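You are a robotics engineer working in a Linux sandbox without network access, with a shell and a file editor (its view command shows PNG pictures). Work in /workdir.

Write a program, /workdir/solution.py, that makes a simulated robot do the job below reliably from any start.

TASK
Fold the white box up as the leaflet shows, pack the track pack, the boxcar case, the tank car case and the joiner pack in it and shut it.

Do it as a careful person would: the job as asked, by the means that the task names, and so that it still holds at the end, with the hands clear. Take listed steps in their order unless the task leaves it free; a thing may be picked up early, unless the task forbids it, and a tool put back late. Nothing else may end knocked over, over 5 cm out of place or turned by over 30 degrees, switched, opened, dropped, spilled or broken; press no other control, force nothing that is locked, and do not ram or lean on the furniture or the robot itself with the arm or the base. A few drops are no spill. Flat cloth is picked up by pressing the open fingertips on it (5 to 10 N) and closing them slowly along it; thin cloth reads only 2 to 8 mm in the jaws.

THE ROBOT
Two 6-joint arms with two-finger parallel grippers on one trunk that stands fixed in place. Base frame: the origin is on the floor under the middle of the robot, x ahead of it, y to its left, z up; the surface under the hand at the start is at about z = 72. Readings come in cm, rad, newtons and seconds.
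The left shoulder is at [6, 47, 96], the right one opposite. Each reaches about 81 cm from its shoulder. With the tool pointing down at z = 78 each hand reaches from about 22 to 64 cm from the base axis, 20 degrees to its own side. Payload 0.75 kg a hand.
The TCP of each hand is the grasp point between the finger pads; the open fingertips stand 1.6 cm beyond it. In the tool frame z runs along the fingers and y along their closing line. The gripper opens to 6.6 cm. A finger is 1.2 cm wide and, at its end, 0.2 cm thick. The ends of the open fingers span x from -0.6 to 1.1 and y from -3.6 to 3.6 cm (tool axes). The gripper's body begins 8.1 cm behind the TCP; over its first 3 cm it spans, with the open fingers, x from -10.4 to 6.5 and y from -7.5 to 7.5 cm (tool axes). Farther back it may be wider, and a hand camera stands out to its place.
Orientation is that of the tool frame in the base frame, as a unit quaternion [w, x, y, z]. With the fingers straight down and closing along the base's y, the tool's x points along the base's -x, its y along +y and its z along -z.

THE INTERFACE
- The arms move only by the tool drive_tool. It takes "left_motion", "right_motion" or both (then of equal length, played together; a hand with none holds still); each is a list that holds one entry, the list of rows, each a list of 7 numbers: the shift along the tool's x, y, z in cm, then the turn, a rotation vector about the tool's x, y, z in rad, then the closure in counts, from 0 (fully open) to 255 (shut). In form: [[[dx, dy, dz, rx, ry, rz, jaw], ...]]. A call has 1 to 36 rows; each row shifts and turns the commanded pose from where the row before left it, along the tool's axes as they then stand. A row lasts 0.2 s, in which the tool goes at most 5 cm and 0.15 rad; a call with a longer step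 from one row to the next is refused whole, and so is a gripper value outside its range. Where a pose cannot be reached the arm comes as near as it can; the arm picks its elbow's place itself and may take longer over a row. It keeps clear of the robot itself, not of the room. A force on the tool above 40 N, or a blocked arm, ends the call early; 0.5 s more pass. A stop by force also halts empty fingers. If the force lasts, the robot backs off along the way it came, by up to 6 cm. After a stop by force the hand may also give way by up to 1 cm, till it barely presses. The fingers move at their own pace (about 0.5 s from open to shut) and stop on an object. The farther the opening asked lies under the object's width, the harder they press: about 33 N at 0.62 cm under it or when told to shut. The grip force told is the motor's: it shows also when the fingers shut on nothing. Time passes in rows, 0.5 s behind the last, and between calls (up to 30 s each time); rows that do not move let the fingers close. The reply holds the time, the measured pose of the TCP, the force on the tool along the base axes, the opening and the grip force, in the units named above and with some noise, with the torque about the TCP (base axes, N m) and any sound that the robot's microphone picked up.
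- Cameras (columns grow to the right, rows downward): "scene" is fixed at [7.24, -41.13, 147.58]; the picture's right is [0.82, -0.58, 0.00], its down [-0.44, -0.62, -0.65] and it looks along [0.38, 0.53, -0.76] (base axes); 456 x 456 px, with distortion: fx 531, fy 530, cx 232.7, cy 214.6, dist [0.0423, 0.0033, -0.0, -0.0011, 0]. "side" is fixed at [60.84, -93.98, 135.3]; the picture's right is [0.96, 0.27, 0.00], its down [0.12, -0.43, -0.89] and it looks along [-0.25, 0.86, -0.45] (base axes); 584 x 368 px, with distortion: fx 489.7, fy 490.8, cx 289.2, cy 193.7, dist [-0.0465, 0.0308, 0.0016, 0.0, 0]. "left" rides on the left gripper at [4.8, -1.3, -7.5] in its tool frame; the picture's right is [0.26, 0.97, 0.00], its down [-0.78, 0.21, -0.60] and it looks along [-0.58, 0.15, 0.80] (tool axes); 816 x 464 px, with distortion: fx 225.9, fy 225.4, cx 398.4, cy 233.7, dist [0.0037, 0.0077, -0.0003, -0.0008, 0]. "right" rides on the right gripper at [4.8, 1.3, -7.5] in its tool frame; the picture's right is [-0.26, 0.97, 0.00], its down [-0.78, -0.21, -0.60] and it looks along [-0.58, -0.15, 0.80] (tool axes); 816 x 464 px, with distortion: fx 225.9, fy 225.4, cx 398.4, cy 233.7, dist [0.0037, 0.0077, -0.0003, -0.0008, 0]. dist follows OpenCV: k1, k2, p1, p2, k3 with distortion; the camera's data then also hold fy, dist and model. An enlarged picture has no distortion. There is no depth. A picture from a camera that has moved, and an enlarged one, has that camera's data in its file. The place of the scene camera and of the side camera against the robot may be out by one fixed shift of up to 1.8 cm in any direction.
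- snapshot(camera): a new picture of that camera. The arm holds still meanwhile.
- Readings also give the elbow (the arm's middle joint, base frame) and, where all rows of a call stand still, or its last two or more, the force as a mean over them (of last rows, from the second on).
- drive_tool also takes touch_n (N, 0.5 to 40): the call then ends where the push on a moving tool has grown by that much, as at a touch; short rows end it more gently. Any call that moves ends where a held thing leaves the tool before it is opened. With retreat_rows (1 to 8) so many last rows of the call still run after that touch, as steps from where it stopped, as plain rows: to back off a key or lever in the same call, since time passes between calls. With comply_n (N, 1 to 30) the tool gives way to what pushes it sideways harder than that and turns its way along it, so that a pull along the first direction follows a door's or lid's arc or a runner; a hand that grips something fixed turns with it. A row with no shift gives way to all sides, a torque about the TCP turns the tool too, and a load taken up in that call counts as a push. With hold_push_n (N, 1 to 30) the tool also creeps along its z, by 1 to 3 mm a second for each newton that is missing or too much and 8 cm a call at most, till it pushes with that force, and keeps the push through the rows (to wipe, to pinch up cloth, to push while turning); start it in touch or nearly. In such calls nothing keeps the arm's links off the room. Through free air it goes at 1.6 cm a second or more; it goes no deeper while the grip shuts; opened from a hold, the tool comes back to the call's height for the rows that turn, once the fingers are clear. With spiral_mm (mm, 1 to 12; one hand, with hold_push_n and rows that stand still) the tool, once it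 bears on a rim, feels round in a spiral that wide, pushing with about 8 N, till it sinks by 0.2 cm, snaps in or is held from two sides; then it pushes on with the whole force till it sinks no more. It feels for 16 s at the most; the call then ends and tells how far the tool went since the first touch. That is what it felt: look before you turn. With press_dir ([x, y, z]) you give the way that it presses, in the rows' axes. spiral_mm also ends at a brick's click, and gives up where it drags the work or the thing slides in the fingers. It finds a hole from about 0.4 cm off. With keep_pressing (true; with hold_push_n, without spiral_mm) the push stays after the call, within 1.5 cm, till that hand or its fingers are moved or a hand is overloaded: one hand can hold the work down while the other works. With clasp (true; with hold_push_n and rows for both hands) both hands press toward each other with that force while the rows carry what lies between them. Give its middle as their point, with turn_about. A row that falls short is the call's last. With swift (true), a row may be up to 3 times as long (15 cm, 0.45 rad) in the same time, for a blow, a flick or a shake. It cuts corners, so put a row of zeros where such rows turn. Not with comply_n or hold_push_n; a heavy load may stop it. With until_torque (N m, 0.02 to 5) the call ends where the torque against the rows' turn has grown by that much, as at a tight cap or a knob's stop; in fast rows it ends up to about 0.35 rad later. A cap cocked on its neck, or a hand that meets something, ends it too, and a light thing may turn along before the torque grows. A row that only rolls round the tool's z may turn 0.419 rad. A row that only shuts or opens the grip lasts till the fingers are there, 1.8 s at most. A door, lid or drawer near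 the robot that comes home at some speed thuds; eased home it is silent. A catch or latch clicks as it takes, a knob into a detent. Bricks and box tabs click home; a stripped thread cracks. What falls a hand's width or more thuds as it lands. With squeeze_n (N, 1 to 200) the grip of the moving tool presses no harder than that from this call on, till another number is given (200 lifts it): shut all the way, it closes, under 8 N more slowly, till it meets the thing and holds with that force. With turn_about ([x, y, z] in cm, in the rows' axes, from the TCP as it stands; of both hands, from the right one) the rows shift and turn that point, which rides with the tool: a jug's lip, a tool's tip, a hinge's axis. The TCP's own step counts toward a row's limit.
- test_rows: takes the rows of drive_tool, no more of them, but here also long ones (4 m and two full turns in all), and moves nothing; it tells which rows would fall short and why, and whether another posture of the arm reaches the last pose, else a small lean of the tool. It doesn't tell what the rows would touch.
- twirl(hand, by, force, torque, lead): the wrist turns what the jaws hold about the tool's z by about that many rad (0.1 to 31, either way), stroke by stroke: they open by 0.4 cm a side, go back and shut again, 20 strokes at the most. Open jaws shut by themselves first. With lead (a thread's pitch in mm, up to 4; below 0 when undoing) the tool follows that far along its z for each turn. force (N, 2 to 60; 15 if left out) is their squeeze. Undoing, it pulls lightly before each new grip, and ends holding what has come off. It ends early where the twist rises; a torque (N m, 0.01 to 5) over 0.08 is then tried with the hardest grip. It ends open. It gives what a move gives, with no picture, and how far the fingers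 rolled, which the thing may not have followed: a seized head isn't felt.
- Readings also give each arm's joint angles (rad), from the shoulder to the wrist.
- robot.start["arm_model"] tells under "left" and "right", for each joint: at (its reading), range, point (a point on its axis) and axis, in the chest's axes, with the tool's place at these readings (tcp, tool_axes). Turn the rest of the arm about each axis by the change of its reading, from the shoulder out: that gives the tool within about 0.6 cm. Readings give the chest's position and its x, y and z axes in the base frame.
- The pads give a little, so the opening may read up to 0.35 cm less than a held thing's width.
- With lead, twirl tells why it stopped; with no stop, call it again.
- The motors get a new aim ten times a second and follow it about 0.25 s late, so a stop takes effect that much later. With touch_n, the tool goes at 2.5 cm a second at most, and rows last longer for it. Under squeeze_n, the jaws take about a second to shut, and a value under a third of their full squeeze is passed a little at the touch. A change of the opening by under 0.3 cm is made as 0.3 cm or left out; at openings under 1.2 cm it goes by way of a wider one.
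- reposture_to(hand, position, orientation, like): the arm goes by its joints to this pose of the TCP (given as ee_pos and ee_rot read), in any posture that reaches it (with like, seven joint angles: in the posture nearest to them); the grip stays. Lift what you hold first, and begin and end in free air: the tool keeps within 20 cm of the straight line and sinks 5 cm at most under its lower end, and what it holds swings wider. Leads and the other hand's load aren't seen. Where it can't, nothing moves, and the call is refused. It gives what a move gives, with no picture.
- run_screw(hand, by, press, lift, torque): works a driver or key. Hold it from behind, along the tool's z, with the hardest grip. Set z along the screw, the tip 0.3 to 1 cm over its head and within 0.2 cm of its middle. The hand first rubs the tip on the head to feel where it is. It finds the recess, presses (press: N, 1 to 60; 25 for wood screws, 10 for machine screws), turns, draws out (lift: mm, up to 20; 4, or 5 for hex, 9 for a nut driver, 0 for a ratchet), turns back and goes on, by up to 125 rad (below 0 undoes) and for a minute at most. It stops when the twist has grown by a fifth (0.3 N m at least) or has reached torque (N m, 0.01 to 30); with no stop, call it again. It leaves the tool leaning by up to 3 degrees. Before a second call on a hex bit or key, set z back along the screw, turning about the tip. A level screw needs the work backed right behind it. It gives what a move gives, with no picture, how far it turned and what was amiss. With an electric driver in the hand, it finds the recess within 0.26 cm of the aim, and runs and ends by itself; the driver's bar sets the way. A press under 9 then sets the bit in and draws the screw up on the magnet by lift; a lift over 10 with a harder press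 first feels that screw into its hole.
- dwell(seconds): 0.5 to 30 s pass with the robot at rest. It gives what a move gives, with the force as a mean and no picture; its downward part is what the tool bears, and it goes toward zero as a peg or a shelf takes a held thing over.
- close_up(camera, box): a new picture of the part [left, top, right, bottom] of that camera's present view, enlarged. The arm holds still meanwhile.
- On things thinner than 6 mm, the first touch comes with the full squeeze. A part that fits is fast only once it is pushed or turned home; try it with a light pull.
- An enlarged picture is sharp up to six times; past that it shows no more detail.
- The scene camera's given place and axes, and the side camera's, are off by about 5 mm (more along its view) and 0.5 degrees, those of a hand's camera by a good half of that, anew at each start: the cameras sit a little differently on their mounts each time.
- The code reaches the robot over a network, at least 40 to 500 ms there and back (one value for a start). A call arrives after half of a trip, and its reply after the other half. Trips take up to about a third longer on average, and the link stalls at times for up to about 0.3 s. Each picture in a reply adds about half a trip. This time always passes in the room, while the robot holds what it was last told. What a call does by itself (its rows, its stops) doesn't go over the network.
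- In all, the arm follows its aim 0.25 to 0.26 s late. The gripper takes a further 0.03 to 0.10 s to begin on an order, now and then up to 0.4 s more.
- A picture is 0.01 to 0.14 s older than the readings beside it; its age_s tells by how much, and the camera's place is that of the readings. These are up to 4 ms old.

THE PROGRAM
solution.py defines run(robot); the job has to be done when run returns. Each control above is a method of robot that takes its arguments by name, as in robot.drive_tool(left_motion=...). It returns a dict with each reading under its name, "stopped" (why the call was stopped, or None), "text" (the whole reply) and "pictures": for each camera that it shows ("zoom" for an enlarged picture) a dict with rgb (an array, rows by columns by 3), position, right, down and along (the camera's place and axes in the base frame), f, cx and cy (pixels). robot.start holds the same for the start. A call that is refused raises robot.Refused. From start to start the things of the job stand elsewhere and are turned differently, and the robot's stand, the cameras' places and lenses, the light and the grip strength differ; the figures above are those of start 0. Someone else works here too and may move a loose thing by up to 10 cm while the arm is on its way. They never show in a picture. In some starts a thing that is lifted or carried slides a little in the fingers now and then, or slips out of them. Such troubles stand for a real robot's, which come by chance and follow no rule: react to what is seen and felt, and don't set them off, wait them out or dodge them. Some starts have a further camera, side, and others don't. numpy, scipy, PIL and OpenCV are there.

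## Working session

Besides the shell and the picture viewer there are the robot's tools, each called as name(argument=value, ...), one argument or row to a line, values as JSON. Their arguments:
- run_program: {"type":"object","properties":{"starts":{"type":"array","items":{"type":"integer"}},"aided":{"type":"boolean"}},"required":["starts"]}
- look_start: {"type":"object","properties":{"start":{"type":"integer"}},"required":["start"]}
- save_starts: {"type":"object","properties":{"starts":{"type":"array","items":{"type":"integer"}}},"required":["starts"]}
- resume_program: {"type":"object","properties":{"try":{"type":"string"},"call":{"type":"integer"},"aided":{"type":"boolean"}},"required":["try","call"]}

Start 0 reads:
t: 0.0
left_ee_pos: [33.3, 11.87, 101.99]
left_ee_rot: [-0.007, 0.003, 1.0, 0.009]
left_force: [0.1, -0.4, 0.6]
left_torque: [0.01, 0.02, 0.0]
left_grip_width: 6.59
left_finger_force: 0.1
left_joint angles: [0.909, 0.314, 0.0, 1.281, 0.0, 1.569, 0.904]
left_elbow: [15.2, 35.2, 122.69]
right_ee_pos: [36.69, -19.83, 97.26]
right_ee_rot: [-0.008, -0.003, 1.0, -0.007]
right_force: [-0.9, 0.0, -0.8]
right_torque: [0.03, -0.04, 0.0]
right_grip_width: 6.59
right_finger_force: 0.0
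right_joint angles: [0.726, 0.215, 0.0, 1.585, 0.0, 1.363, 0.719]
right_elbow: [15.11, -38.91, 124.11]
chest position: [-0.01, -0.01, 96.0]
chest axes: [[1.0, -0.0002, 0.0], [0.0002, 1.0, 0.0], [0.0, 0.0, 1.0]]
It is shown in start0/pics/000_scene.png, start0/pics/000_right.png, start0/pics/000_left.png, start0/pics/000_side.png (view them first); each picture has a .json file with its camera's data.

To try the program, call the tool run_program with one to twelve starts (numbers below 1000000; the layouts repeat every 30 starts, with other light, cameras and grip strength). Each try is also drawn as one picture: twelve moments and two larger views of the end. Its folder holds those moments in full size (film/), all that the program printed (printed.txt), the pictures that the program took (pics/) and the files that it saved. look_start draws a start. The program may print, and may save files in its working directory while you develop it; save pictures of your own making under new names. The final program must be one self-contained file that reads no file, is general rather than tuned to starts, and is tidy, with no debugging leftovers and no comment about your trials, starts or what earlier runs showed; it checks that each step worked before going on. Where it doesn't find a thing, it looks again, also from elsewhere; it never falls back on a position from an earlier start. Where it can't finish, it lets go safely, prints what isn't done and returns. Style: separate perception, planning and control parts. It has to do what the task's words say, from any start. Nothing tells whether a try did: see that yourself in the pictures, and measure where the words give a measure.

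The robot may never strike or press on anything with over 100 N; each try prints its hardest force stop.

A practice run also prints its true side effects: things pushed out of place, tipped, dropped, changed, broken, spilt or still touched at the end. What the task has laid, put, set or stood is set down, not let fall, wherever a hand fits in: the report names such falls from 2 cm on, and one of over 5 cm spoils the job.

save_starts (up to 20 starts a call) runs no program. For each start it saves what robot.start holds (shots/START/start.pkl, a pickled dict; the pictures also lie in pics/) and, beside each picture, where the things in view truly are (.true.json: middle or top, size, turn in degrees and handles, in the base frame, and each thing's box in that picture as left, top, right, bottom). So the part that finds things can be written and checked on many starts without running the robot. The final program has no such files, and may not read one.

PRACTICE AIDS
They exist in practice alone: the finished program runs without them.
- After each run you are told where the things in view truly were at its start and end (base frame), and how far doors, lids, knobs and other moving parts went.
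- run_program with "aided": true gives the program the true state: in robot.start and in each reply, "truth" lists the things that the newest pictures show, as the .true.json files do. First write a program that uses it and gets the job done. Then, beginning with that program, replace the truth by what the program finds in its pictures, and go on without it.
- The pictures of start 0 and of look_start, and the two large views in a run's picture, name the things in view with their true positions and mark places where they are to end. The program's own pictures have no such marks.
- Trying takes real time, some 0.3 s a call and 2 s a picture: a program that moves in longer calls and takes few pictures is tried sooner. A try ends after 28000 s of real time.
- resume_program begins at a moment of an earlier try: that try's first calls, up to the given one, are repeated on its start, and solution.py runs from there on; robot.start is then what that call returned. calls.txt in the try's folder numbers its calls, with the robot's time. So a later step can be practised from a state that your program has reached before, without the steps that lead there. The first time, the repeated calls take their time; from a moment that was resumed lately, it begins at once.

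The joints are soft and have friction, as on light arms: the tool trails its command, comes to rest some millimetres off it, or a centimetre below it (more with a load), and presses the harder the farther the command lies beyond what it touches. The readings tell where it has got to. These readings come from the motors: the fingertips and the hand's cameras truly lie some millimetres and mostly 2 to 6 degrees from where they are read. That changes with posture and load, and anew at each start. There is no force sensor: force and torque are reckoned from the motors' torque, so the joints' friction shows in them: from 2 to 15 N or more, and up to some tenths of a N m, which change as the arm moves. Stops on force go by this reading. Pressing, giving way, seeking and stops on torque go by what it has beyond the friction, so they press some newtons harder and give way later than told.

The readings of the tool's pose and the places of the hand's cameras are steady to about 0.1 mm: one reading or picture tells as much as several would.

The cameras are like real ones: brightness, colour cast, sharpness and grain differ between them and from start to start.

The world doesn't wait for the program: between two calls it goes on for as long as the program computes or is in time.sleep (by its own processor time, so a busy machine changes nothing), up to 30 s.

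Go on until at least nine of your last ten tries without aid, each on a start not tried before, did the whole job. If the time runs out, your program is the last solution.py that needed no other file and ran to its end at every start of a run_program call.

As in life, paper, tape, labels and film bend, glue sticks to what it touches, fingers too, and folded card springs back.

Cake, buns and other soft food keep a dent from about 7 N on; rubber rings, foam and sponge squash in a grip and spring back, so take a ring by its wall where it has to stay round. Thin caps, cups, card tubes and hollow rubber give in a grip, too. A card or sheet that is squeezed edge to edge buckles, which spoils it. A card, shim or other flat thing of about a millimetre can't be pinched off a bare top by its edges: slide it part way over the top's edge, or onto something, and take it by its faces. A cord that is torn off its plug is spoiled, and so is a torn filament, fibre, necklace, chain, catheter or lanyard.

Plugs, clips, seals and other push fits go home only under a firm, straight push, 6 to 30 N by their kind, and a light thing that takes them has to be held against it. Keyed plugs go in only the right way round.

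```bash
cd /workdir; ls -laR . | head -60; nproc; free -g; python3 -c "import numpy, scipy, cv2, PIL; print(numpy.__version__, scipy.__version__, cv2.__version__, PIL.__version__)"; python3 --version
```

```text
.:
total 16
drwxr-xr-x  4 agent agent 4096 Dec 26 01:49 .
drwxr-xr-x 22 root  root  4096 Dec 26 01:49 ..
drwxr-xr-x  2 agent agent 4096 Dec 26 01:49 pics
drwxr-xr-x  3 agent agent 4096 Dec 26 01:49 start0

./pics:
total 8
drwxr-xr-x 2 agent agent 4096 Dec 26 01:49 .
drwxr-xr-x 4 agent agent 4096 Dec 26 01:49 ..

./start0:
total 12
drwxr-xr-x 3 agent agent 4096 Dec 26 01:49 .
drwxr-xr-x 4 agent agent 4096 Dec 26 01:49 ..
drwxr-xr-x 2 agent agent 4096 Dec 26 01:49 pics

./start0/pics:
total 1584
drwxr-xr-x 2 agent agent   4096 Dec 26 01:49 .
drwxr-xr-x 3 agent agent   4096 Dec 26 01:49 ..
-rw-r--r-- 1 agent agent    274 Jan  1  1970 000_left.json
-rw-r--r-- 1 agent agent 502564 Jan  1  1970 000_left.png
-rw-r--r-- 1 agent agent    276 Jan  1  1970 000_right.json
-rw-r--r-- 1 agent agent 472950 Jan  1  1970 000_right.png
-rw-r--r-- 1 agent agent    272 Jan  1  1970 000_scene.json
-rw-r--r-- 1 agent agent 332282 Jan  1  1970 000_scene.png
-rw-r--r-- 1 agent agent    268 Jan  1  1970 000_side.json
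-rw-r--r-- 1 agent agent 280890 Jan  1  1970 000_side.png
2
               total        used        free      shared  buff/cache   available
Mem:               3           0           3           0           0           3
Swap:              0           0           0
2.3.5 1.16.1 4.12.0 12.3.0
Python 3.13.15
```

View /workdir/start0/pics/000_scene.png

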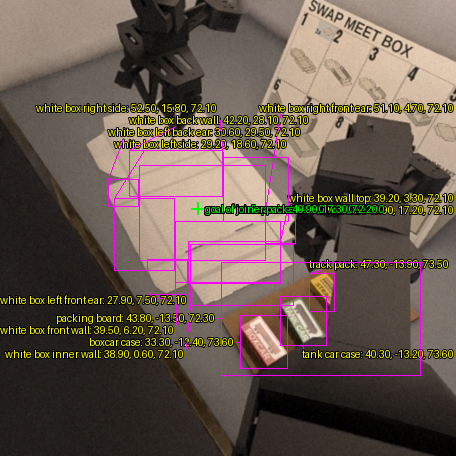

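View /workdir/start0/pics/000_right.png

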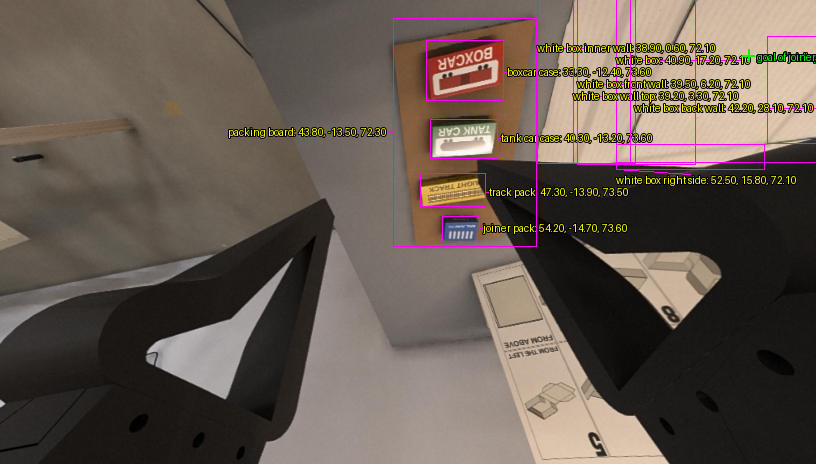

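View /workdir/start0/pics/000_left.png

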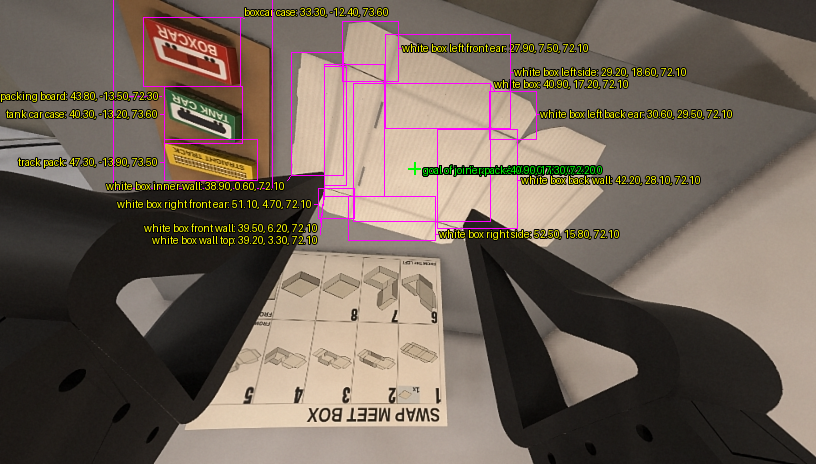

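View /workdir/start0/pics/000_side.png

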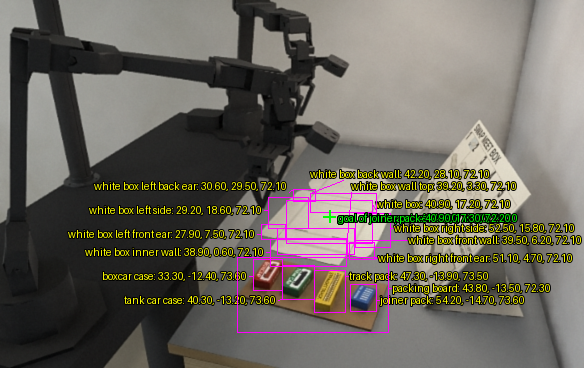

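save_starts(
  starts=[0,1,2,3,4,5,6,7,8,9,10,11,12,13,14,15,16,17,18,19],
)

```text
shots/0: start.pkl, pics/000_scene.true.json, pics/000_right.true.json, pics/000_left.true.json, pics/000_side.true.json
shots/1: start.pkl, pics/000_scene.true.json, pics/000_right.true.json, pics/000_left.true.json, pics/000_side.true.json
shots/2: start.pkl, pics/000_scene.true.json, pics/000_right.true.json, pics/000_left.true.json, pics/000_side.true.json
shots/3: start.pkl, pics/000_scene.true.json, pics/000_right.true.json, pics/000_left.true.json, pics/000_side.true.json
shots/4: start.pkl, pics/000_scene.true.json, pics/000_right.true.json, pics/000_left.true.json, pics/000_side.true.json
shots/5: start.pkl, pics/000_scene.true.json, pics/000_right.true.json, pics/000_left.true.json, pics/000_side.true.json
shots/6: start.pkl, pics/000_scene.true.json, pics/000_right.true.json, pics/000_left.true.json, pics/000_side.true.json
shots/7: start.pkl, pics/000_scene.true.json, pics/000_right.true.json, pics/000_left.true.json, pics/000_side.true.json
shots/8: start.pkl, pics/000_scene.true.json, pics/000_right.true.json, pics/000_left.true.json, pics/000_side.true.json
shots/9: start.pkl, pics/000_scene.true.json, pics/000_right.true.json, pics/000_left.true.json, pics/000_side.true.json
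shots/10: start.pkl, pics/000_scene.true.json, pics/000_right.true.json, pics/000_left.true.json, pics/000_side.true.json
shots/11: start.pkl, pics/000_scene.true.json, pics/000_right.true.json, pics/000_left.true.json, pics/000_side.true.json
shots/12: start.pkl, pics/000_scene.true.json, pics/000_right.true.json, pics/000_left.true.json, pics/000_side.true.json
shots/13: start.pkl, pics/000_scene.true.json, pics/000_right.true.json, pics/000_left.true.json, pics/000_side.true.json
shots/14: start.pkl, pics/000_scene.true.json, pics/000_right.true.json, pics/000_left.true.json, pics/000_side.true.json
shots/15: start.pkl, pics/000_scene.true.json, pics/000_right.true.json, pics/000_left.true.json, pics/000_side.true.json
shots/16: start.pkl, pics/000_scene.true.json, pics/000_right.true.json, pics/000_left.true.json, pics/000_side.true.json
shots/17: start.pkl, pics/000_scene.true.json, pics/000_right.true.json, pics/000_left.true.json, pics/000_side.true.json
shots/18: start.pkl, pics/000_scene.true.json, pics/000_right.true.json, pics/000_left.true.json, pics/000_side.true.json
shots/19: start.pkl, pics/000_scene.true.json, pics/000_right.true.json, pics/000_left.true.json, pics/000_side.true.json
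```

```bash
cd /workdir; cat start0/pics/*.json; ls -R shots | head -40
```

```text
{"position": [28.51, 10.37, 109.4], "right": [-0.2498, 0.9681, 0.0203], "down": [0.7847, 0.1902, 0.5899], "along": [0.5672, 0.1632, -0.8072], "f": 225.9, "cx": 398.4, "cy": 233.7, "fy": 225.4, "dist": [0.0037, 0.0077, -0.0003, -0.0008, 0], "model": "radial", "age_s": 0.042}{"position": [31.99, -18.4, 104.7], "right": [0.2515, 0.9677, -0.0175], "down": [0.7855, -0.1936, 0.5877], "along": [0.5654, -0.1615, -0.8089], "f": 225.9, "cx": 398.4, "cy": 233.7, "fy": 225.4, "dist": [0.0037, 0.0077, -0.0003, -0.0008, 0], "model": "radial", "age_s": 0.048}{"position": [7.24, -41.13, 147.58], "right": [0.8179, -0.5754, 0.0], "down": [-0.4357, -0.6193, -0.6532], "along": [0.3759, 0.5342, -0.7572], "f": 531.0, "cx": 232.7, "cy": 214.6, "fy": 530.0, "dist": [0.0423, 0.0033, -0.0, -0.0011, 0], "model": "radial", "age_s": 0.041}{"position": [60.84, -93.98, 135.3], "right": [0.9616, 0.2744, 0.0], "down": [0.1229, -0.4308, -0.8941], "along": [-0.2453, 0.8597, -0.448], "f": 489.7, "cx": 289.2, "cy": 193.7, "fy": 490.8, "dist": [-0.0465, 0.0308, 0.0016, 0.0, 0], "model": "radial", "age_s": 0.03}shots:
0
1
10
11
12
13
14
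15
16
17
18
19
2
3
4
5
6
7
8
9

shots/0:
pics
start.pkl

shots/0/pics:
000_left.json
000_left.png
000_left.true.json
000_right.json
000_right.png
000_right.true.json
000_scene.json
000_scene.png
000_scene.true.json
000_side.json
000_side.png
000_side.true.json
```

save_starts(
  starts=[20,21,22,23,24,25,26,27,28,29],
)

```text
shots/20: start.pkl, pics/000_scene.true.json, pics/000_right.true.json, pics/000_left.true.json, pics/000_side.true.json
shots/21: start.pkl, pics/000_scene.true.json, pics/000_right.true.json, pics/000_left.true.json, pics/000_side.true.json
shots/22: start.pkl, pics/000_scene.true.json, pics/000_right.true.json, pics/000_left.true.json, pics/000_side.true.json
shots/23: start.pkl, pics/000_scene.true.json, pics/000_right.true.json, pics/000_left.true.json, pics/000_side.true.json
shots/24: start.pkl, pics/000_scene.true.json, pics/000_right.true.json, pics/000_left.true.json, pics/000_side.true.json
shots/25: start.pkl, pics/000_scene.true.json, pics/000_right.true.json, pics/000_left.true.json, pics/000_side.true.json
shots/26: start.pkl, pics/000_scene.true.json, pics/000_right.true.json, pics/000_left.true.json, pics/000_side.true.json
shots/27: start.pkl, pics/000_scene.true.json, pics/000_right.true.json, pics/000_left.true.json, pics/000_side.true.json
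shots/28: start.pkl, pics/000_scene.true.json, pics/000_right.true.json, pics/000_left.true.json, pics/000_side.true.json
shots/29: start.pkl, pics/000_scene.true.json, pics/000_right.true.json, pics/000_left.true.json, pics/000_side.true.json
```

```bash
cd /workdir; cat shots/0/pics/000_left.true.json; echo; python3 -c "
import pickle
d=pickle.load(open('shots/0/start.pkl','rb'))
for k,v in d.items():
    if k=='pictures':
        for c,p in v.items(): print(c,{a:(b.shape if a=='rgb' else b) for a,b in p.items()})
    else: print(k,':',v)
"
```

```text
{"time_s": 0.0, "things": [{"name": "white box", "centre": [40.9, 17.2, 72.1], "size": [18.2, 16.9, 0.2], "yaw": -7.0, "tilt": 0, "foot_top_z": [72.0, 72.2], "box": [353, 83, 490, 221]}, {"name": "track pack", "centre": [47.3, -13.9, 73.5], "size": [11.5, 3.2, 1.8], "yaw": -94.0, "tilt": 0, "foot_top_z": [72.6, 74.4], "box": [164, 139, 257, 180]}, {"name": "white box inside", "top": [40.9, 17.3, 72.2], "size": [15.6, 13.6], "yaw": -7.0}, {"name": "boxcar case", "centre": [33.3, -12.4, 73.6], "size": [7.8, 3.8, 2.1], "yaw": -93.0, "tilt": 0, "foot_top_z": [72.6, 74.7], "box": [143, 17, 240, 86]}, {"name": "tank car case", "centre": [40.3, -13.2, 73.6], "size": [7.8, 3.8, 2.1], "yaw": -100.0, "tilt": 0, "foot_top_z": [72.6, 74.7], "box": [164, 86, 242, 143]}, {"name": "joiner pack", "centre": [54.2, -14.7, 73.6], "size": [5.2, 3.6, 2.0], "yaw": -102.0, "tilt": 0, "foot_top_z": [72.6, 74.6]}, {"name": "packing board", "centre": [43.8, -13.5, 72.3], "size": [15.0, 28.0, 0.6], "yaw": -96.0, "tilt": 0, "foot_top_z": [72.0, 72.6], "box": [113, -12, 272, 188]}, {"name": "white box left front ear", "centre": [27.9, 7.5, 72.1], "handles": [[28.7, 5.1, 72.1]], "moves": "turns", "axis": [-0.99, 0.12, 0.0], "pivot": [28.2, 10.4, 72.1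], "now": -0.0, "shut_open": [90.0, 0.0], "box": [342, 21, 398, 81]}, {"name": "white box left side", "centre": [29.2, 18.6, 72.1], "moves": "turns", "axis": [0.12, 0.99, 0.0], "pivot": [31.8, 18.2, 72.1], "now": 0.0, "shut_open": [90.0, 0.0], "box": [385, 34, 510, 128]}, {"name": "white box front wall", "centre": [39.5, 6.2, 72.1], "moves": "turns", "axis": [-0.99, 0.12, 0.0], "pivot": [39.9, 8.8, 72.1], "now": -0.0, "shut_open": [90.0, 0.0], "box": [324, 64, 384, 196]}, {"name": "white box wall top", "centre": [39.2, 3.3, 72.1], "moves": "turns", "axis": [-0.99, 0.12, 0.0], "pivot": [39.2, 3.6, 72.1], "now": -0.0, "shut_open": [90.0, 0.0], "box": [324, 66, 346, 185]}, {"name": "white box inner wall", "centre": [38.9, 0.6, 72.1], "handles": [[38.7, -1.2, 72.1]], "moves": "turns", "axis": [-0.99, 0.12, 0.0], "pivot": [39.2, 3.1, 72.1], "now": -0.0, "shut_open": [90.0, 0.0], "box": [291, 52, 343, 175]}, {"name": "white box left back ear", "centre": [30.6, 29.5, 72.1], "handles": [[31.9, 31.4, 72.1]], "moves": "turns", "axis": [0.99, -0.12, 0.0], "pivot": [30.2, 26.7, 72.1], "now": 0.0, "shut_open": [90.0, 0.0], "box": [489, 91, 536, 139]}, {"name": "white box back wall", "centre": [42.2, 28.1, 72.1], "moves": "turns", "axis": [0.99, -0.12, 0.0], "pivot": [41.9, 25.6, 72.1], "now": -0.0, "shut_open": [90.0, 0.0], "box": [437, 129, 517, 228]}, {"name": "white box right front ear", "centre": [51.1, 4.7, 72.1], "handles": [[50.4, 2.5, 72.1]], "moves": "turns", "axis": [-0.99, 0.12, 0.0], "pivot": [51.5, 7.6, 72.1], "now": -0.0, "shut_open": [90.0, 0.0], "box": [318, 188, 354, 218]}, {"name": "white box right side", "centre": [52.5, 15.8, 72.1], "moves": "turns", "axis": [-0.12, -0.99, 0.0], "pivot": [49.9, 16.1, 72.1], "now": 0.0, "shut_open": [90.0, 0.0], "box": [348, 196, 435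, 240]}]}
stopped : None
text : t: 0.0
left_ee_pos: [33.3, 11.87, 101.99]
left_ee_rot: [-0.007, 0.003, 1.0, 0.009]
left_force: [0.1, -0.4, 0.6]
left_torque: [0.01, 0.02, 0.0]
left_grip_width: 6.59
left_finger_force: 0.1
left_joint angles: [0.909, 0.314, 0.0, 1.281, 0.0, 1.569, 0.904]
left_elbow: [15.2, 35.2, 122.69]
right_ee_pos: [36.69, -19.83, 97.26]
right_ee_rot: [-0.008, -0.003, 1.0, -0.007]
right_force: [-0.9, 0.0, -0.8]
right_torque: [0.03, -0.04, 0.0]
right_grip_width: 6.59
right_finger_force: 0.0
right_joint angles: [0.726, 0.215, 0.0, 1.585, 0.0, 1.363, 0.719]
right_elbow: [15.11, -38.91, 124.11]
chest position: [-0.01, -0.01, 96.0]
chest axes: [[1.0, -0.0002, 0.0], [0.0002, 1.0, 0.0], [0.0, 0.0, 1.0]]
t : 0.0
left_ee_pos : [33.3, 11.87, 101.99]
left_ee_rot : [-0.007, 0.003, 1.0, 0.009]
left_force : [0.1, -0.4, 0.6]
left_torque : [0.01, 0.02, 0.0]
left_grip_width : 6.59
left_finger_force : 0.1
left_joint angles : [0.909, 0.314, 0.0, 1.281, 0.0, 1.569, 0.904]
left_elbow : [15.2, 35.2, 122.69]
right_ee_pos : [36.69, -19.83, 97.26]
right_ee_rot : [-0.008, -0.003, 1.0, -0.007]
right_force : [-0.9, 0.0, -0.8]
right_torque : [0.03, -0.04, 0.0]
right_grip_width : 6.59
right_finger_force : 0.0
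right_joint angles : [0.726, 0.215, 0.0, 1.585, 0.0, 1.363, 0.719]
right_elbow : [15.11, -38.91, 124.11]
chest position : [-0.01, -0.01, 96.0]
chest axes : [[1.0, -0.0002, 0.0], [0.0002, 1.0, 0.0], [0.0, 0.0, 1.0]]
scene {'position': array([  7.24, -41.13, 147.58]), 'right': array([ 0.8179, -0.5754,  0.    ]), 'down': array([-0.4357, -0.6193, -0.6532]), 'along': array([ 0.3759,  0.5342, -0.7572]), 'f': 531.0, 'cx': 232.7, 'cy': 214.6, 'fy': 530.0, 'dist': array([ 0.0423,  0.0033, -0.    , -0.0011,  0.    ]), 'model': 'radial', 'age_s': 0.041, 'rgb': (456, 456, 3)}
right {'position': array([ 31.99, -18.4 , 104.7 ]), 'right': array([ 0.2515,  0.9677, -0.0175]), 'down': array([ 0.7855, -0.1936,  0.5877]), 'along': array([ 0.5654, -0.1615, -0.8089]), 'f': 225.9, 'cx': 398.4, 'cy': 233.7, 'fy': 225.4, 'dist': array([ 0.0037,  0.0077, -0.0003, -0.0008,  0.    ]), 'model': 'radial', 'age_s': 0.048, 'rgb': (464, 816, 3)}
left {'position': array([ 28.51,  10.37, 109.4 ]), 'right': array([-0.2498,  0.9681,  0.0203]), 'down': array([0.7847, 0.1902, 0.5899]), 'along': array([ 0.5672,  0.1632, -0.8072]), 'f': 225.9, 'cx': 398.4, 'cy': 233.7, 'fy': 225.4, 'dist': array([ 0.0037,  0.0077, -0.0003, -0.0008,  0.    ]), 'model': 'radial', 'age_s': 0.042, 'rgb': (464, 816, 3)}
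side {'position': array([ 60.84, -93.98, 135.3 ]), 'right': array([0.9616, 0.2744, 0.    ]), 'down': array([ 0.1229, -0.4308, -0.8941]), 'along': array([-0.2453,  0.8597, -0.448 ]), 'f': 489.7, 'cx': 289.2, 'cy': 193.7, 'fy': 490.8, 'dist': array([-0.0465,  0.0308,  0.0016,  0.    ,  0.    ]), 'model': 'radial', 'age_s': 0.03, 'rgb': (368, 584, 3)}
arm_model : {'left': {'at': [0.91001, 0.31468, 0.0, 1.28072, 0.00017, 1.5687, 0.90443], 'range': [[-3.05433, 3.05433], [-1.81514, 1.22173], [0.0, 0.0], [0.03491, 3.10669], [-3.05433, 3.05433], [-1.8326, 2.19911], [-3.05433, 3.05433]], 'point': [[6.0, 47.0, -4.8], [6.0, 47.0, 0.0], [6.0, 47.0, 0.0], [15.17, 35.2, 26.68], [27.44, 19.41, 26.19], [33.58, 11.52, 25.95], [33.43, 11.7, 15.48]], 'axis': [[0.0, 0.0, -1.0], [0.7896, 0.6137, 0.0], [0.0, 0.0, 0.0], [0.7896, 0.6137, 0.0], [-0.6135, 0.7893, 0.0246], [0.7896, 0.6137, -0.0001], [0.0139, -0.0177, 0.9997]], 'slides': [False, False, False, False, False, False, False], 'tcp': [33.31, 11.87, 5.98], 'tool_axes': [[-0.9999, 0.0047, 0.0132], [0.005, 0.9998, 0.0177], [-0.0131, 0.0177, -0.9998]]}, 'right': {'at': [0.72518, 0.21415, 0.0, 1.58563, -0.00017, 1.36328, 0.7189], 'range': [[-3.05433, 3.05433], [-1.81514, 1.22173], [0.0, 0.0], [0.03491, 3.10669], [-3.05433, 3.05433], [-1.8326, 2.19911], [-3.05433, 3.05433]], 'point': [[6.0, -47.0, -4.81], [6.0, -47.0, 0.0], [6.0, -47.0, 0.0], [15.12, -38.91, 28.05], [29.7, -25.99, 23.51], [36.99, -19.53, 21.24], [36.82, -19.68, 10.77]], 'axis': [[0.0, 0.0, 1.0], [-0.6633, 0.7484, 0.0], [0.0, 0.0, 0.0], [-0.6633, 0.7484, 0.0], [0.7289, 0.646, -0.2269], [-0.6633, 0.7483, -0.0002], [-0.0159, -0.0143, -0.9998]], 'slides': [False, False, False, False, False, False, False], 'tcp': [36.68, -19.82, 1.27], 'tool_axes': [[-0.9999, -0.0054, 0.0152], [-0.0056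, 0.9999, -0.0143], [-0.0151, -0.0143, -0.9998]]}}
```

View /workdir/shots/0/pics/000_left.png

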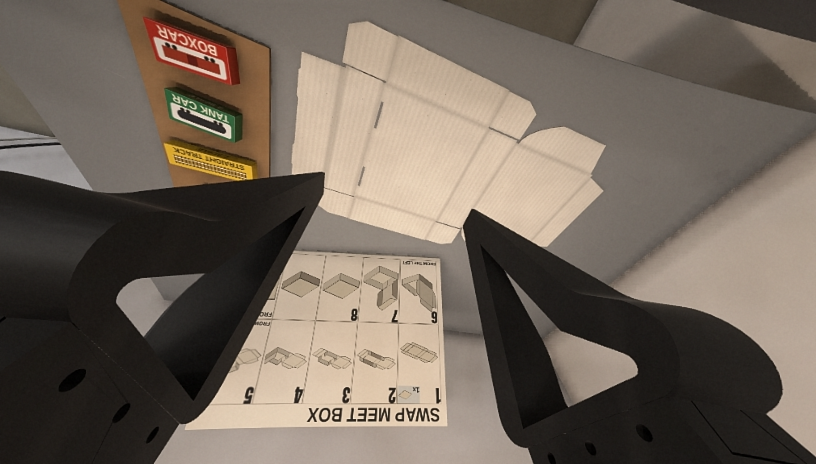

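```bash
cd /workdir; mkdir -p tools; cat > tools/truth.py <<'E'
import json,glob,pickle,os
def truth(s):
    d={}
    for f in glob.glob(f'/workdir/shots/{s}/pics/*.true.json'):
        for t in json.load(open(f))['things']:
            d.setdefault(t['name'],t)
    return d
def start(s):
    return pickle.load(open(f'/workdir/shots/{s}/start.pkl','rb'))
E
python3 -c "
import sys; sys.path.insert(0,'tools')
from truth import *
d=truth(0)
for k,v in d.items(): print(k,{a:b for a,b in v.items() if a not in('name','box')})
for s in range(30):
    d=truth(s); st=start(s)
    b=d['white box']; p=d['packing board']
    print(s,b['centre'],b['size'],b['yaw'],d['white box inside']['size'],'board',p['centre'],p['yaw'],list(st['pictures']), len(d))
"
```

```text
white box {'centre': [40.9, 17.2, 72.1], 'size': [18.2, 16.9, 0.2], 'yaw': -7.0, 'tilt': 0, 'foot_top_z': [72.0, 72.2]}
track pack {'centre': [47.3, -13.9, 73.5], 'size': [11.5, 3.2, 1.8], 'yaw': -94.0, 'tilt': 0, 'foot_top_z': [72.6, 74.4]}
white box inside {'top': [40.9, 17.3, 72.2], 'size': [15.6, 13.6], 'yaw': -7.0}
boxcar case {'centre': [33.3, -12.4, 73.6], 'size': [7.8, 3.8, 2.1], 'yaw': -93.0, 'tilt': 0, 'foot_top_z': [72.6, 74.7]}
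tank car case {'centre': [40.3, -13.2, 73.6], 'size': [7.8, 3.8, 2.1], 'yaw': -100.0, 'tilt': 0, 'foot_top_z': [72.6, 74.7]}
joiner pack {'centre': [54.2, -14.7, 73.6], 'size': [5.2, 3.6, 2.0], 'yaw': -102.0, 'tilt': 0, 'foot_top_z': [72.6, 74.6]}
packing board {'centre': [43.8, -13.5, 72.3], 'size': [15.0, 28.0, 0.6], 'yaw': -96.0, 'tilt': 0, 'foot_top_z': [72.0, 72.6]}
white box left front ear {'centre': [27.9, 7.5, 72.1], 'handles': [[28.7, 5.1, 72.1]], 'moves': 'turns', 'axis': [-0.99, 0.12, 0.0], 'pivot': [28.2, 10.4, 72.1], 'now': -0.0, 'shut_open': [90.0, 0.0]}
white box left side {'centre': [29.2, 18.6, 72.1], 'moves': 'turns', 'axis': [0.12, 0.99, 0.0], 'pivot': [31.8, 18.2, 72.1], 'now': 0.0, 'shut_open': [90.0, 0.0]}
white box front wall {'centre': [39.5, 6.2, 72.1], 'moves': 'turns', 'axis': [-0.99, 0.12, 0.0], 'pivot': [39.9, 8.8, 72.1], 'now': -0.0, 'shut_open': [90.0, 0.0]}
white box wall top {'centre': [39.2, 3.3, 72.1], 'moves': 'turns', 'axis': [-0.99, 0.12, 0.0], 'pivot': [39.2, 3.6, 72.1], 'now': -0.0, 'shut_open': [90.0, 0.0]}
white box inner wall {'centre': [38.9, 0.6, 72.1], 'handles': [[38.7, -1.2, 72.1]], 'moves': 'turns', 'axis': [-0.99, 0.12, 0.0], 'pivot': [39.2, 3.1, 72.1], 'now': -0.0, 'shut_open': [90.0, 0.0]}
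white box left back ear {'centre': [30.6, 29.5, 72.1], 'handles': [[31.9, 31.4, 72.1]], 'moves': 'turns', 'axis': [0.99, -0.12, 0.0], 'pivot': [30.2, 26.7, 72.1], 'now': 0.0, 'shut_open': [90.0, 0.0]}
white box back wall {'centre': [42.2, 28.1, 72.1], 'moves': 'turns', 'axis': [0.99, -0.12, 0.0], 'pivot': [41.9, 25.6, 72.1], 'now': -0.0, 'shut_open': [90.0, 0.0]}
white box right front ear {'centre': [51.1, 4.7, 72.1], 'handles': [[50.4, 2.5, 72.1]], 'moves': 'turns', 'axis': [-0.99, 0.12, 0.0], 'pivot': [51.5, 7.6, 72.1], 'now': -0.0, 'shut_open': [90.0, 0.0]}
white box right side {'centre': [52.5, 15.8, 72.1], 'moves': 'turns', 'axis': [-0.12, -0.99, 0.0], 'pivot': [49.9, 16.1, 72.1], 'now': 0.0, 'shut_open': [90.0, 0.0]}
0 [40.9, 17.2, 72.1] [18.2, 16.9, 0.2] -7.0 [15.6, 13.6] board [43.8, -13.5, 72.3] -96.0 ['scene', 'right', 'left', 'side'] 16
1 [41.6, 10.6, 72.1] [18.2, 16.9, 0.2] 13.0 [15.6, 13.6] board [35.5, -21.2, 72.3] -64.0 ['scene', 'right', 'left', 'side'] 16
2 [40.1, 28.5, 72.1] [18.2, 16.9, 0.2] 29.0 [15.6, 13.6] board [43.3, -8.0, 72.3] -104.0 ['scene', 'right', 'left', 'side'] 16
3 [47.4, 24.8, 72.1] [18.2, 16.9, 0.2] -11.0 [15.6, 13.6] board [44.0, -4.4, 72.3] -99.0 ['scene', 'right', 'left', 'side'] 16
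4 [47.0, 20.9, 72.1] [18.2, 16.9, 0.2] 16.0 [15.6, 13.6] board [43.0, -11.8, 72.3] -85.0 ['scene', 'right', 'left', 'side'] 16
5 [33.8, 22.3, 72.1] [18.2, 16.9, 0.2] -21.0 [15.6, 13.6] board [41.3, -7.9, 72.3] 114.0 ['scene', 'right', 'left', 'side'] 16
6 [32.6, 26.6, 72.1] [18.2, 16.9, 0.2] 33.0 [15.6, 13.6] board [43.8, -8.7, 72.3] 130.0 ['scene', 'right', 'left', 'side'] 16
7 [42.2, 20.7, 72.1] [18.2, 16.9, 0.2] -16.0 [15.6, 13.6] board [43.3, -16.8, 72.3] 83.0 ['scene', 'right', 'left', 'side'] 16
8 [41.2, 6.9, 72.1] [18.2, 16.9, 0.2] -11.0 [15.6, 13.6] board [48.8, -17.7, 72.4] 70.0 ['scene', 'right', 'left', 'side'] 16
9 [39.1, 21.7, 72.1] [18.2, 16.9, 0.2] -8.0 [15.6, 13.6] board [42.5, -11.1, 72.3] -94.0 ['scene', 'right', 'left', 'side'] 16
10 [36.0, 9.5, 72.1] [18.2, 16.9, 0.2] 1.0 [15.6, 13.6] board [48.8, -22.4, 72.3] -94.0 ['scene', 'right', 'left', 'side'] 16
11 [37.3, 34.9, 72.1] [18.2, 16.9, 0.2] 32.0 [15.6, 13.6] board [40.4, -2.9, 72.3] 115.0 ['scene', 'right', 'left', 'side'] 16
12 [43.6, 21.5, 72.1] [18.2, 16.9, 0.2] -7.0 [15.6, 13.6] board [49.3, -13.7, 72.3] -2.0 ['scene', 'right', 'left', 'side'] 16
13 [48.8, 28.7, 72.1] [18.2, 16.9, 0.2] -4.0 [15.6, 13.6] board [51.7, -9.3, 72.3] 68.0 ['scene', 'right', 'left', 'side'] 16Traceback (most recent call last):
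  File "<string>", line 8, in <module>
    b=d['white box']; p=d['packing board']
                        ~^^^^^^^^^^^^^^^^^
KeyError: 'packing board'
```

```bash
cd /workdir; python3 -c "
import sys; sys.path.insert(0,'tools')
from truth import *
import numpy as np
for s in range(30):
    d=truth(s); st=start(s)
    print(s,[ (n[:4],d[n]['centre'][:2],d[n]['size'],d[n]['yaw']) for n in ['track pack','boxcar case','tank car case','joiner pack'] if n in d])
for s in range(30):
    st=start(s)
    print(s, st['left_ee_pos'],st['right_ee_pos'],st['chest position'],st['arm_model']['left']['point'][1],st['pictures']['scene']['position'],st['pictures']['scene']['rgb'].shape,st['pictures']['left']['rgb'].shape,st['pictures']['left']['f'], st['pictures']['side']['position'] if 'side' in st['pictures'] else None)
"
python3 - <<'E'
from PIL import Image
import glob
for cam,sz in (('scene',(304,304)),):
    W=Image.new('RGB',(sz[0]*6,sz[1]*5))
    for s in range(30):
        im=Image.open(f'/workdir/shots/{s}/pics/000_{cam}.png').resize(sz)
        W.paste(im,((s%6)*sz[0],(s//6)*sz[1]))
    W.save(f'/workdir/pics/all_{cam}.png')
E
```

```text
0 [('trac', [47.3, -13.9], [11.5, 3.2, 1.8], -94.0), ('boxc', [33.3, -12.4], [7.8, 3.8, 2.1], -93.0), ('tank', [40.3, -13.2], [7.8, 3.8, 2.1], -100.0), ('join', [54.2, -14.7], [5.2, 3.6, 2.0], -102.0)]
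1 [('trac', [38.6, -19.7], [11.5, 3.2, 1.8], -62.0), ('boxc', [26.0, -25.7], [7.8, 3.8, 2.1], -61.0), ('tank', [32.3, -22.7], [7.8, 3.8, 2.1], -68.0), ('join', [45.0, -16.6], [5.2, 3.6, 2.0], -70.0)]
2 [('trac', [46.7, -8.8], [11.5, 3.2, 1.8], -102.0), ('boxc', [33.0, -5.6], [7.8, 3.8, 2.1], -101.0), ('tank', [39.8, -7.2], [7.8, 3.8, 2.1], -108.0), ('join', [53.5, -10.5], [5.2, 3.6, 2.0], -110.0)]
3 [('trac', [47.5, -4.9], [11.5, 3.2, 1.8], -97.0), ('boxc', [33.6, -2.7], [7.8, 3.8, 2.1], -96.0), ('tank', [40.6, -3.8], [7.8, 3.8, 2.1], -103.0), ('join', [54.4, -6.0], [5.2, 3.6, 2.0], -105.0)]
4 [('trac', [46.5, -11.5], [11.5, 3.2, 1.8], -83.0), ('boxc', [32.6, -12.7], [7.8, 3.8, 2.1], -82.0), ('tank', [39.5, -12.1], [7.8, 3.8, 2.1], -89.0), ('join', [53.5, -10.8], [5.2, 3.6, 2.0], -91.0)]
5 [('trac', [38.2, -9.3], [11.5, 3.2, 1.8], 116.0), ('boxc', [50.9, -3.6], [7.8, 3.8, 2.1], 117.0), ('tank', [44.5, -6.5], [7.8, 3.8, 2.1], 110.0), ('join', [31.8, -12.2], [5.2, 3.6, 2.0], 108.0)]
6 [('trac', [41.1, -11.0], [11.5, 3.2, 1.8], 132.0), ('boxc', [51.8, -1.9], [7.8, 3.8, 2.1], 133.0), ('tank', [46.5, -6.4], [7.8, 3.8, 2.1], 126.0), ('join', [35.8, -15.5], [5.2, 3.6, 2.0], 124.0)]
7 [('trac', [39.8, -16.4], [11.5, 3.2, 1.8], 85.0), ('boxc', [53.7, -18.0], [7.8, 3.8, 2.1], 86.0), ('tank', [46.8, -17.2], [7.8, 3.8, 2.1], 79.0), ('join', [32.9, -15.5], [5.2, 3.6, 2.0], 77.0)]
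8 [('trac', [45.5, -16.5], [11.5, 3.2, 1.8], 72.0), ('boxc', [58.6, -21.3], [7.8, 3.8, 2.1], 73.0), ('tank', [52.0, -18.9], [7.8, 3.8, 2.1], 66.0), ('join', [38.9, -14.2], [5.2, 3.6, 2.0], 64.0)]
9 [('trac', [46.0, -11.3], [11.5, 3.2, 1.8], -92.0), ('boxc', [32.0, -10.3], [7.8, 3.8, 2.1], -91.0), ('tank', [39.0, -10.8], [7.8, 3.8, 2.1], -98.0), ('join', [53.0, -11.8], [5.2, 3.6, 2.0], -100.0)]
10 [('trac', [52.3, -22.6], [11.5, 3.2, 1.8], -92.0), ('boxc', [38.3, -21.6], [7.8, 3.8, 2.1], -91.0), ('tank', [45.3, -22.1], [7.8, 3.8, 2.1], -98.0), ('join', [59.2, -23.2], [5.2, 3.6, 2.0], -100.0)]
11 [('trac', [37.2, -4.4], [11.5, 3.2, 1.8], 117.0), ('boxc', [49.9, 1.6], [7.8, 3.8, 2.1], 118.0), ('tank', [43.6, -1.4], [7.8, 3.8, 2.1], 111.0), ('join', [30.9, -7.4], [5.2, 3.6, 2.0], 109.0)]
12 [('trac', [49.4, -10.2], [11.5, 3.2, 1.8], 0.0), ('boxc', [48.9, -24.1], [7.8, 3.8, 2.1], 1.0), ('tank', [49.2, -17.2], [7.8, 3.8, 2.1], -6.0), ('join', [49.6, -3.2], [5.2, 3.6, 2.0], -8.0)]
13 [('trac', [48.5, -7.9], [11.5, 3.2, 1.8], 70.0), ('boxc', [61.4, -13.3], [7.8, 3.8, 2.1], 71.0), ('tank', [54.9, -10.6], [7.8, 3.8, 2.1], 64.0), ('join', [42.0, -5.3], [5.2, 3.6, 2.0], 62.0)]
14 [('trac', [41.6, -2.2], [11.5, 3.2, 1.8], 73.0), ('boxc', [54.9, -6.8], [7.8, 3.8, 2.1], 74.0), ('tank', [48.2, -4.5], [7.8, 3.8, 2.1], 67.0), ('join', [35.0, 0.1], [5.2, 3.6, 2.0], 65.0)]
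15 [('trac', [42.5, -18.4], [11.5, 3.2, 1.8], -91.0), ('boxc', [28.5, -17.6], [7.8, 3.8, 2.1], -90.0), ('tank', [35.5, -18.0], [7.8, 3.8, 2.1], -97.0), ('join', [49.4, -18.8], [5.2, 3.6, 2.0], -99.0)]
16 [('trac', [55.5, -6.2], [11.5, 3.2, 1.8], -88.0), ('boxc', [41.5, -6.3], [7.8, 3.8, 2.1], -87.0), ('tank', [48.5, -6.3], [7.8, 3.8, 2.1], -94.0), ('join', [62.5, -6.2], [5.2, 3.6, 2.0], -96.0)]
17 [('trac', [52.8, -4.8], [11.5, 3.2, 1.8], 9.0), ('boxc', [54.6, -18.7], [7.8, 3.8, 2.1], 10.0), ('tank', [53.7, -11.7], [7.8, 3.8, 2.1], 3.0), ('join', [51.8, 2.2], [5.2, 3.6, 2.0], 1.0)]
18 [('trac', [40.3, -6.0], [11.5, 3.2, 1.8], -57.0), ('boxc', [28.3, -13.2], [7.8, 3.8, 2.1], -56.0), ('tank', [34.3, -9.6], [7.8, 3.8, 2.1], -63.0), ('join', [46.3, -2.4], [5.2, 3.6, 2.0], -65.0)]
19 [('trac', [40.0, -12.4], [11.5, 3.2, 1.8], 121.0), ('boxc', [52.3, -5.7], [7.8, 3.8, 2.1], 122.0), ('tank', [46.1, -9.0], [7.8, 3.8, 2.1], 115.0), ('join', [33.9, -15.8], [5.2, 3.6, 2.0], 113.0)]
20 [('trac', [49.8, -6.3], [11.5, 3.2, 1.8], 72.0), ('boxc', [63.0, -11.1], [7.8, 3.8, 2.1], 73.0), ('tank', [56.4, -8.7], [7.8, 3.8, 2.1], 66.0), ('join', [43.3, -3.8], [5.2, 3.6, 2.0], 64.0)]
21 [('trac', [45.6, -8.9], [11.5, 3.2, 1.8], 118.0), ('boxc', [58.2, -2.8], [7.8, 3.8, 2.1], 119.0), ('tank', [51.9, -5.9], [7.8, 3.8, 2.1], 112.0), ('join', [39.4, -12.0], [5.2, 3.6, 2.0], 110.0)]
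22 [('trac', [55.2, -9.5], [11.5, 3.2, 1.8], -106.0), ('boxc', [41.9, -5.1], [7.8, 3.8, 2.1], -105.0), ('tank', [48.5, -7.3], [7.8, 3.8, 2.1], -112.0), ('join', [61.8, -11.7], [5.2, 3.6, 2.0], -114.0)]
23 [('trac', [54.4, -15.3], [11.5, 3.2, 1.8], -91.0), ('boxc', [40.4, -14.6], [7.8, 3.8, 2.1], -90.0), ('tank', [47.4, -15.0], [7.8, 3.8, 2.1], -97.0), ('join', [61.4, -15.6], [5.2, 3.6, 2.0], -99.0)]
24 [('trac', [50.9, -25.9], [11.5, 3.2, 1.8], 99.0), ('boxc', [64.8, -24.1], [7.8, 3.8, 2.1], 100.0), ('tank', [57.9, -25.0], [7.8, 3.8, 2.1], 93.0), ('join', [44.0, -26.9], [5.2, 3.6, 2.0], 91.0)]
25 [('trac', [39.8, -12.7], [11.5, 3.2, 1.8], 88.0), ('boxc', [53.7, -13.6], [7.8, 3.8, 2.1], 89.0), ('tank', [46.7, -13.1], [7.8, 3.8, 2.1], 82.0), ('join', [32.8, -12.3], [5.2, 3.6, 2.0], 80.0)]
26 [('trac', [51.2, -24.0], [11.5, 3.2, 1.8], 107.0), ('boxc', [64.8, -20.4], [7.8, 3.8, 2.1], 108.0), ('tank', [58.0, -22.2], [7.8, 3.8, 2.1], 101.0), ('join', [44.4, -25.8], [5.2, 3.6, 2.0], 99.0)]
27 [('trac', [45.1, -12.2], [11.5, 3.2, 1.8], -93.0), ('boxc', [31.2, -10.8], [7.8, 3.8, 2.1], -92.0), ('tank', [38.2, -11.5], [7.8, 3.8, 2.1], -99.0), ('join', [52.1, -12.8], [5.2, 3.6, 2.0], -101.0)]
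28 [('trac', [50.5, -19.3], [11.5, 3.2, 1.8], -78.0), ('boxc', [36.7, -21.6], [7.8, 3.8, 2.1], -77.0), ('tank', [43.6, -20.4], [7.8, 3.8, 2.1], -84.0), ('join', [57.4, -18.1], [5.2, 3.6, 2.0], -86.0)]
29 [('trac', [39.5, -4.2], [11.5, 3.2, 1.8], 49.0), ('boxc', [49.7, -13.7], [7.8, 3.8, 2.1], 50.0), ('tank', [44.6, -9.0], [7.8, 3.8, 2.1], 43.0), ('join', [34.4, 0.6], [5.2, 3.6, 2.0], 41.0)]
0 [33.3, 11.87, 101.99] [36.69, -19.83, 97.26] [-0.01, -0.01, 96.0] [6.0, 47.0, 0.0] [  7.24 -41.13 147.58] (456, 456, 3) (464, 816, 3) 225.9 [ 60.84 -93.98 135.3 ]
1 [35.13, 2.75, 100.66] [41.19, -40.57, 101.52] [-0.0, 0.01, 96.01] [6.0, 47.0, 0.0] [-21.82 -45.86 143.37] (456, 456, 3) (464, 816, 3) 225.9 [ 66.01 -76.04 116.41]
2 [32.08, 14.86, 104.59] [32.85, -12.86, 103.81] [0.01, 0.01, 96.02] [6.0, 47.0, 0.0] [ 65.13 -49.74 133.34] (456, 456, 3) (464, 816, 3) 225.9 [ -9.1  -46.2  122.83]
3 [42.46, 28.72, 98.09] [34.83, -4.67, 98.11] [-0.02, 0.0, 96.01] [6.0, 47.0, 0.0] [-18.09 -22.34 131.92] (456, 456, 3) (464, 816, 3) 225.9 [  7.13 -84.38 127.24]
4 [38.21, 16.9, 96.74] [32.52, -13.59, 98.6] [0.0, -0.02, 96.0] [6.0, 47.0, 0.0] [-16.91 -70.03 212.86] (456, 456, 3) (464, 816, 3) 225.9 [ 18.81 -60.7  116.52]
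5 [36.45, 20.46, 103.79] [32.3, -14.34, 101.23] [-0.02, -0.01, 95.98] [6.0, 47.0, 0.0] [ 55.84 -51.82 133.14] (456, 456, 3) (464, 816, 3) 225.9 [-11.73 -49.11 115.74]
6 [32.47, 13.98, 99.4] [33.17, -11.92, 100.81] [-0.0, 0.01, 95.99] [6.0, 47.0, 0.0] [ 58.68  33.35 177.9 ] (456, 456, 3) (464, 816, 3) 225.9 [ 11.57 -65.69 121.48]
7 [39.29, 13.98, 94.48] [38.34, -16.32, 96.97] [0.0, -0.0, 95.99] [6.0, 47.0, 0.0] [-33.2  -92.52 190.07] (456, 456, 3) (464, 816, 3) 225.9 [  21.07 -103.13  116.54]
8 [34.6, 6.81, 96.96] [43.69, -31.85, 98.48] [-0.0, -0.0, 96.0] [6.0, 47.0, 0.0] [  1.3  -41.83 149.66] (456, 456, 3) (464, 816, 3) 225.9 [ -81.2  -218.47  181.63]
9 [31.92, 15.36, 104.52] [37.51, -18.17, 97.3] [-0.0, -0.01, 95.99] [6.0, 47.0, 0.0] [-16.71 -28.46 136.64] (456, 456, 3) (464, 816, 3) 225.9 [ 76.49 -51.78 111.65]
10 [28.68, 3.41, 103.56] [34.68, -23.22, 96.03] [0.0, 0.01, 95.99] [6.0, 47.0, 0.0] [  6.23 -70.9  178.75] (456, 456, 3) (464, 816, 3) 225.9 [   2.7  -104.53  125.63]
11 [42.88, 36.68, 104.05] [34.75, -5.43, 96.87] [0.0, 0.01, 96.02] [6.0, 47.0, 0.0] [ 55.12 -27.48 156.38] (456, 456, 3) (464, 816, 3) 225.9 [ 12.12 -57.45 107.27]
12 [27.84, 8.09, 104.7] [38.87, -14.9, 95.01] [0.0, 0.01, 96.0] [6.0, 47.0, 0.0] [ -27.65 -110.54  169.92] (456, 456, 3) (464, 816, 3) 225.9 [-16.26 -47.33 118.33]
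13 [40.51, 23.86, 99.28] [38.18, -16.47, 95.27] [-0.02, -0.01, 96.01] [6.0, 47.0, 0.0] [-15.66 -48.28 171.25] (456, 456, 3) (464, 816, 3) 225.9 [  8.06 -94.2  109.1 ]
14 [39.63, 28.92, 95.45] [28.04, -6.65, 105.18] [-0.0, 0.01, 95.99] [6.0, 47.0, 0.0] [ 51.17 -24.48 163.22] (456, 456, 3) (464, 816, 3) 225.9 [-11.72 -44.88 124.94]
15 [33.75, 10.34, 100.46] [41.91, -28.59, 99.83] [0.01, -0.0, 95.99] [6.0, 47.0, 0.0] [  0.6  -32.51 157.85] (456, 456, 3) (464, 816, 3) 225.9 [  36.19 -109.92  108.07]
16 [45.78, 37.84, 96.39] [36.56, -66.12, 94.65] [-0.0, 0.03, 96.01] [6.0, 47.0, 0.0] [  9.64 -82.91 154.95] (456, 456, 3) (464, 816, 3) 225.9 [ 80.11 -97.87 130.57]
17 [36.9, 19.63, 103.55] [40.28, -10.31, 94.75] [0.01, -0.02, 96.0] [6.0, 47.0, 0.0] [-30.51 -72.83 199.99] (456, 456, 3) (464, 816, 3) 225.9 [ 13.31 -89.5  136.03]
18 [35.41, 22.19, 101.22] [34.05, -9.05, 100.75] [-0.0, 0.01, 96.01] [6.0, 47.0, 0.0] [ -1.3  -41.37 143.17] (456, 456, 3) (464, 816, 3) 225.9 [ 54.97 -60.78 115.95]
19 [37.19, 18.99, 98.79] [27.13, -9.92, 105.4] [-0.01, -0.0, 95.98] [6.0, 47.0, 0.0] [ 66.89 -52.15 131.26] (456, 456, 3) (464, 816, 3) 225.9 [  7.76   8.9  172.25]
20 [36.13, 21.13, 103.9] [33.94, -9.42, 98.25] [0.01, 0.0, 96.02] [6.0, 47.0, 0.0] [-11.05 -41.23 180.04] (456, 456, 3) (464, 816, 3) 225.9 [ 26.41 -61.58 112.87]
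21 [42.36, 23.56, 98.0] [33.92, -9.42, 100.13] [-0.01, 0.01, 96.01] [6.0, 47.0, 0.0] [ 23.92 -28.39 159.54] (456, 456, 3) (464, 816, 3) 225.9 [ 60.49 -58.31 120.02]
22 [38.78, 21.28, 95.67] [27.83, -7.75, 105.08] [-0.01, -0.0, 96.0] [6.0, 47.0, 0.0] [ 28.68 -28.3  159.56] (456, 456, 3) (464, 816, 3) 225.9 [ -34.68 -105.6   150.11]
23 [32.41, 14.05, 99.78] [36.15, -20.79, 96.59] [-0.0, -0.02, 96.0] [6.0, 47.0, 0.0] [ -9.4  -40.77 182.21] (456, 456, 3) (464, 816, 3) 225.9 [ 85.48 -50.2  123.83]
24 [34.97, 4.12, 96.9] [42.0, -39.25, 99.2] [-0.01, 0.01, 96.01] [6.0, 47.0, 0.0] [  9.17 -39.94 162.3 ] (456, 456, 3) (464, 816, 3) 225.9 [ 62.3  -78.55 125.1 ]
25 [34.04, 9.57, 102.83] [32.17, -14.46, 99.78] [0.01, 0.01, 96.01] [6.0, 47.0, 0.0] [ 16.91  63.88 158.84] (456, 456, 3) (464, 816, 3) 225.9 [ 14.55 -61.84 116.49]
26 [40.21, 10.86, 96.45] [36.85, -24.68, 96.34] [0.0, 0.0, 96.0] [6.0, 47.0, 0.0] [-13.1  -46.44 134.59] (456, 456, 3) (464, 816, 3) 225.9 [ 70.09 -69.66 121.87]
27 [32.58, 13.83, 99.45] [32.54, -13.76, 100.43] [0.01, -0.01, 95.98] [6.0, 47.0, 0.0] [  5.65 -32.18 153.61] (456, 456, 3) (464, 816, 3) 225.9 [ 18.55 -66.24 101.83]
28 [33.38, 11.39, 102.07] [43.36, -27.82, 101.67] [0.01, -0.0, 95.98] [6.0, 47.0, 0.0] [-1.0000e-02 -3.6390e+01  1.5125e+02] (456, 456, 3) (464, 816, 3) 225.9 [ 22.06 -73.39 104.23]
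29 [35.09, 22.66, 97.1] [34.7, -5.54, 98.64] [-0.0, -0.01, 96.0] [6.0, 47.0, 0.0] [-11.68 -45.45 180.7 ] (456, 456, 3) (464, 816, 3) 225.9 [ 14.77 -60.74 107.99]
```

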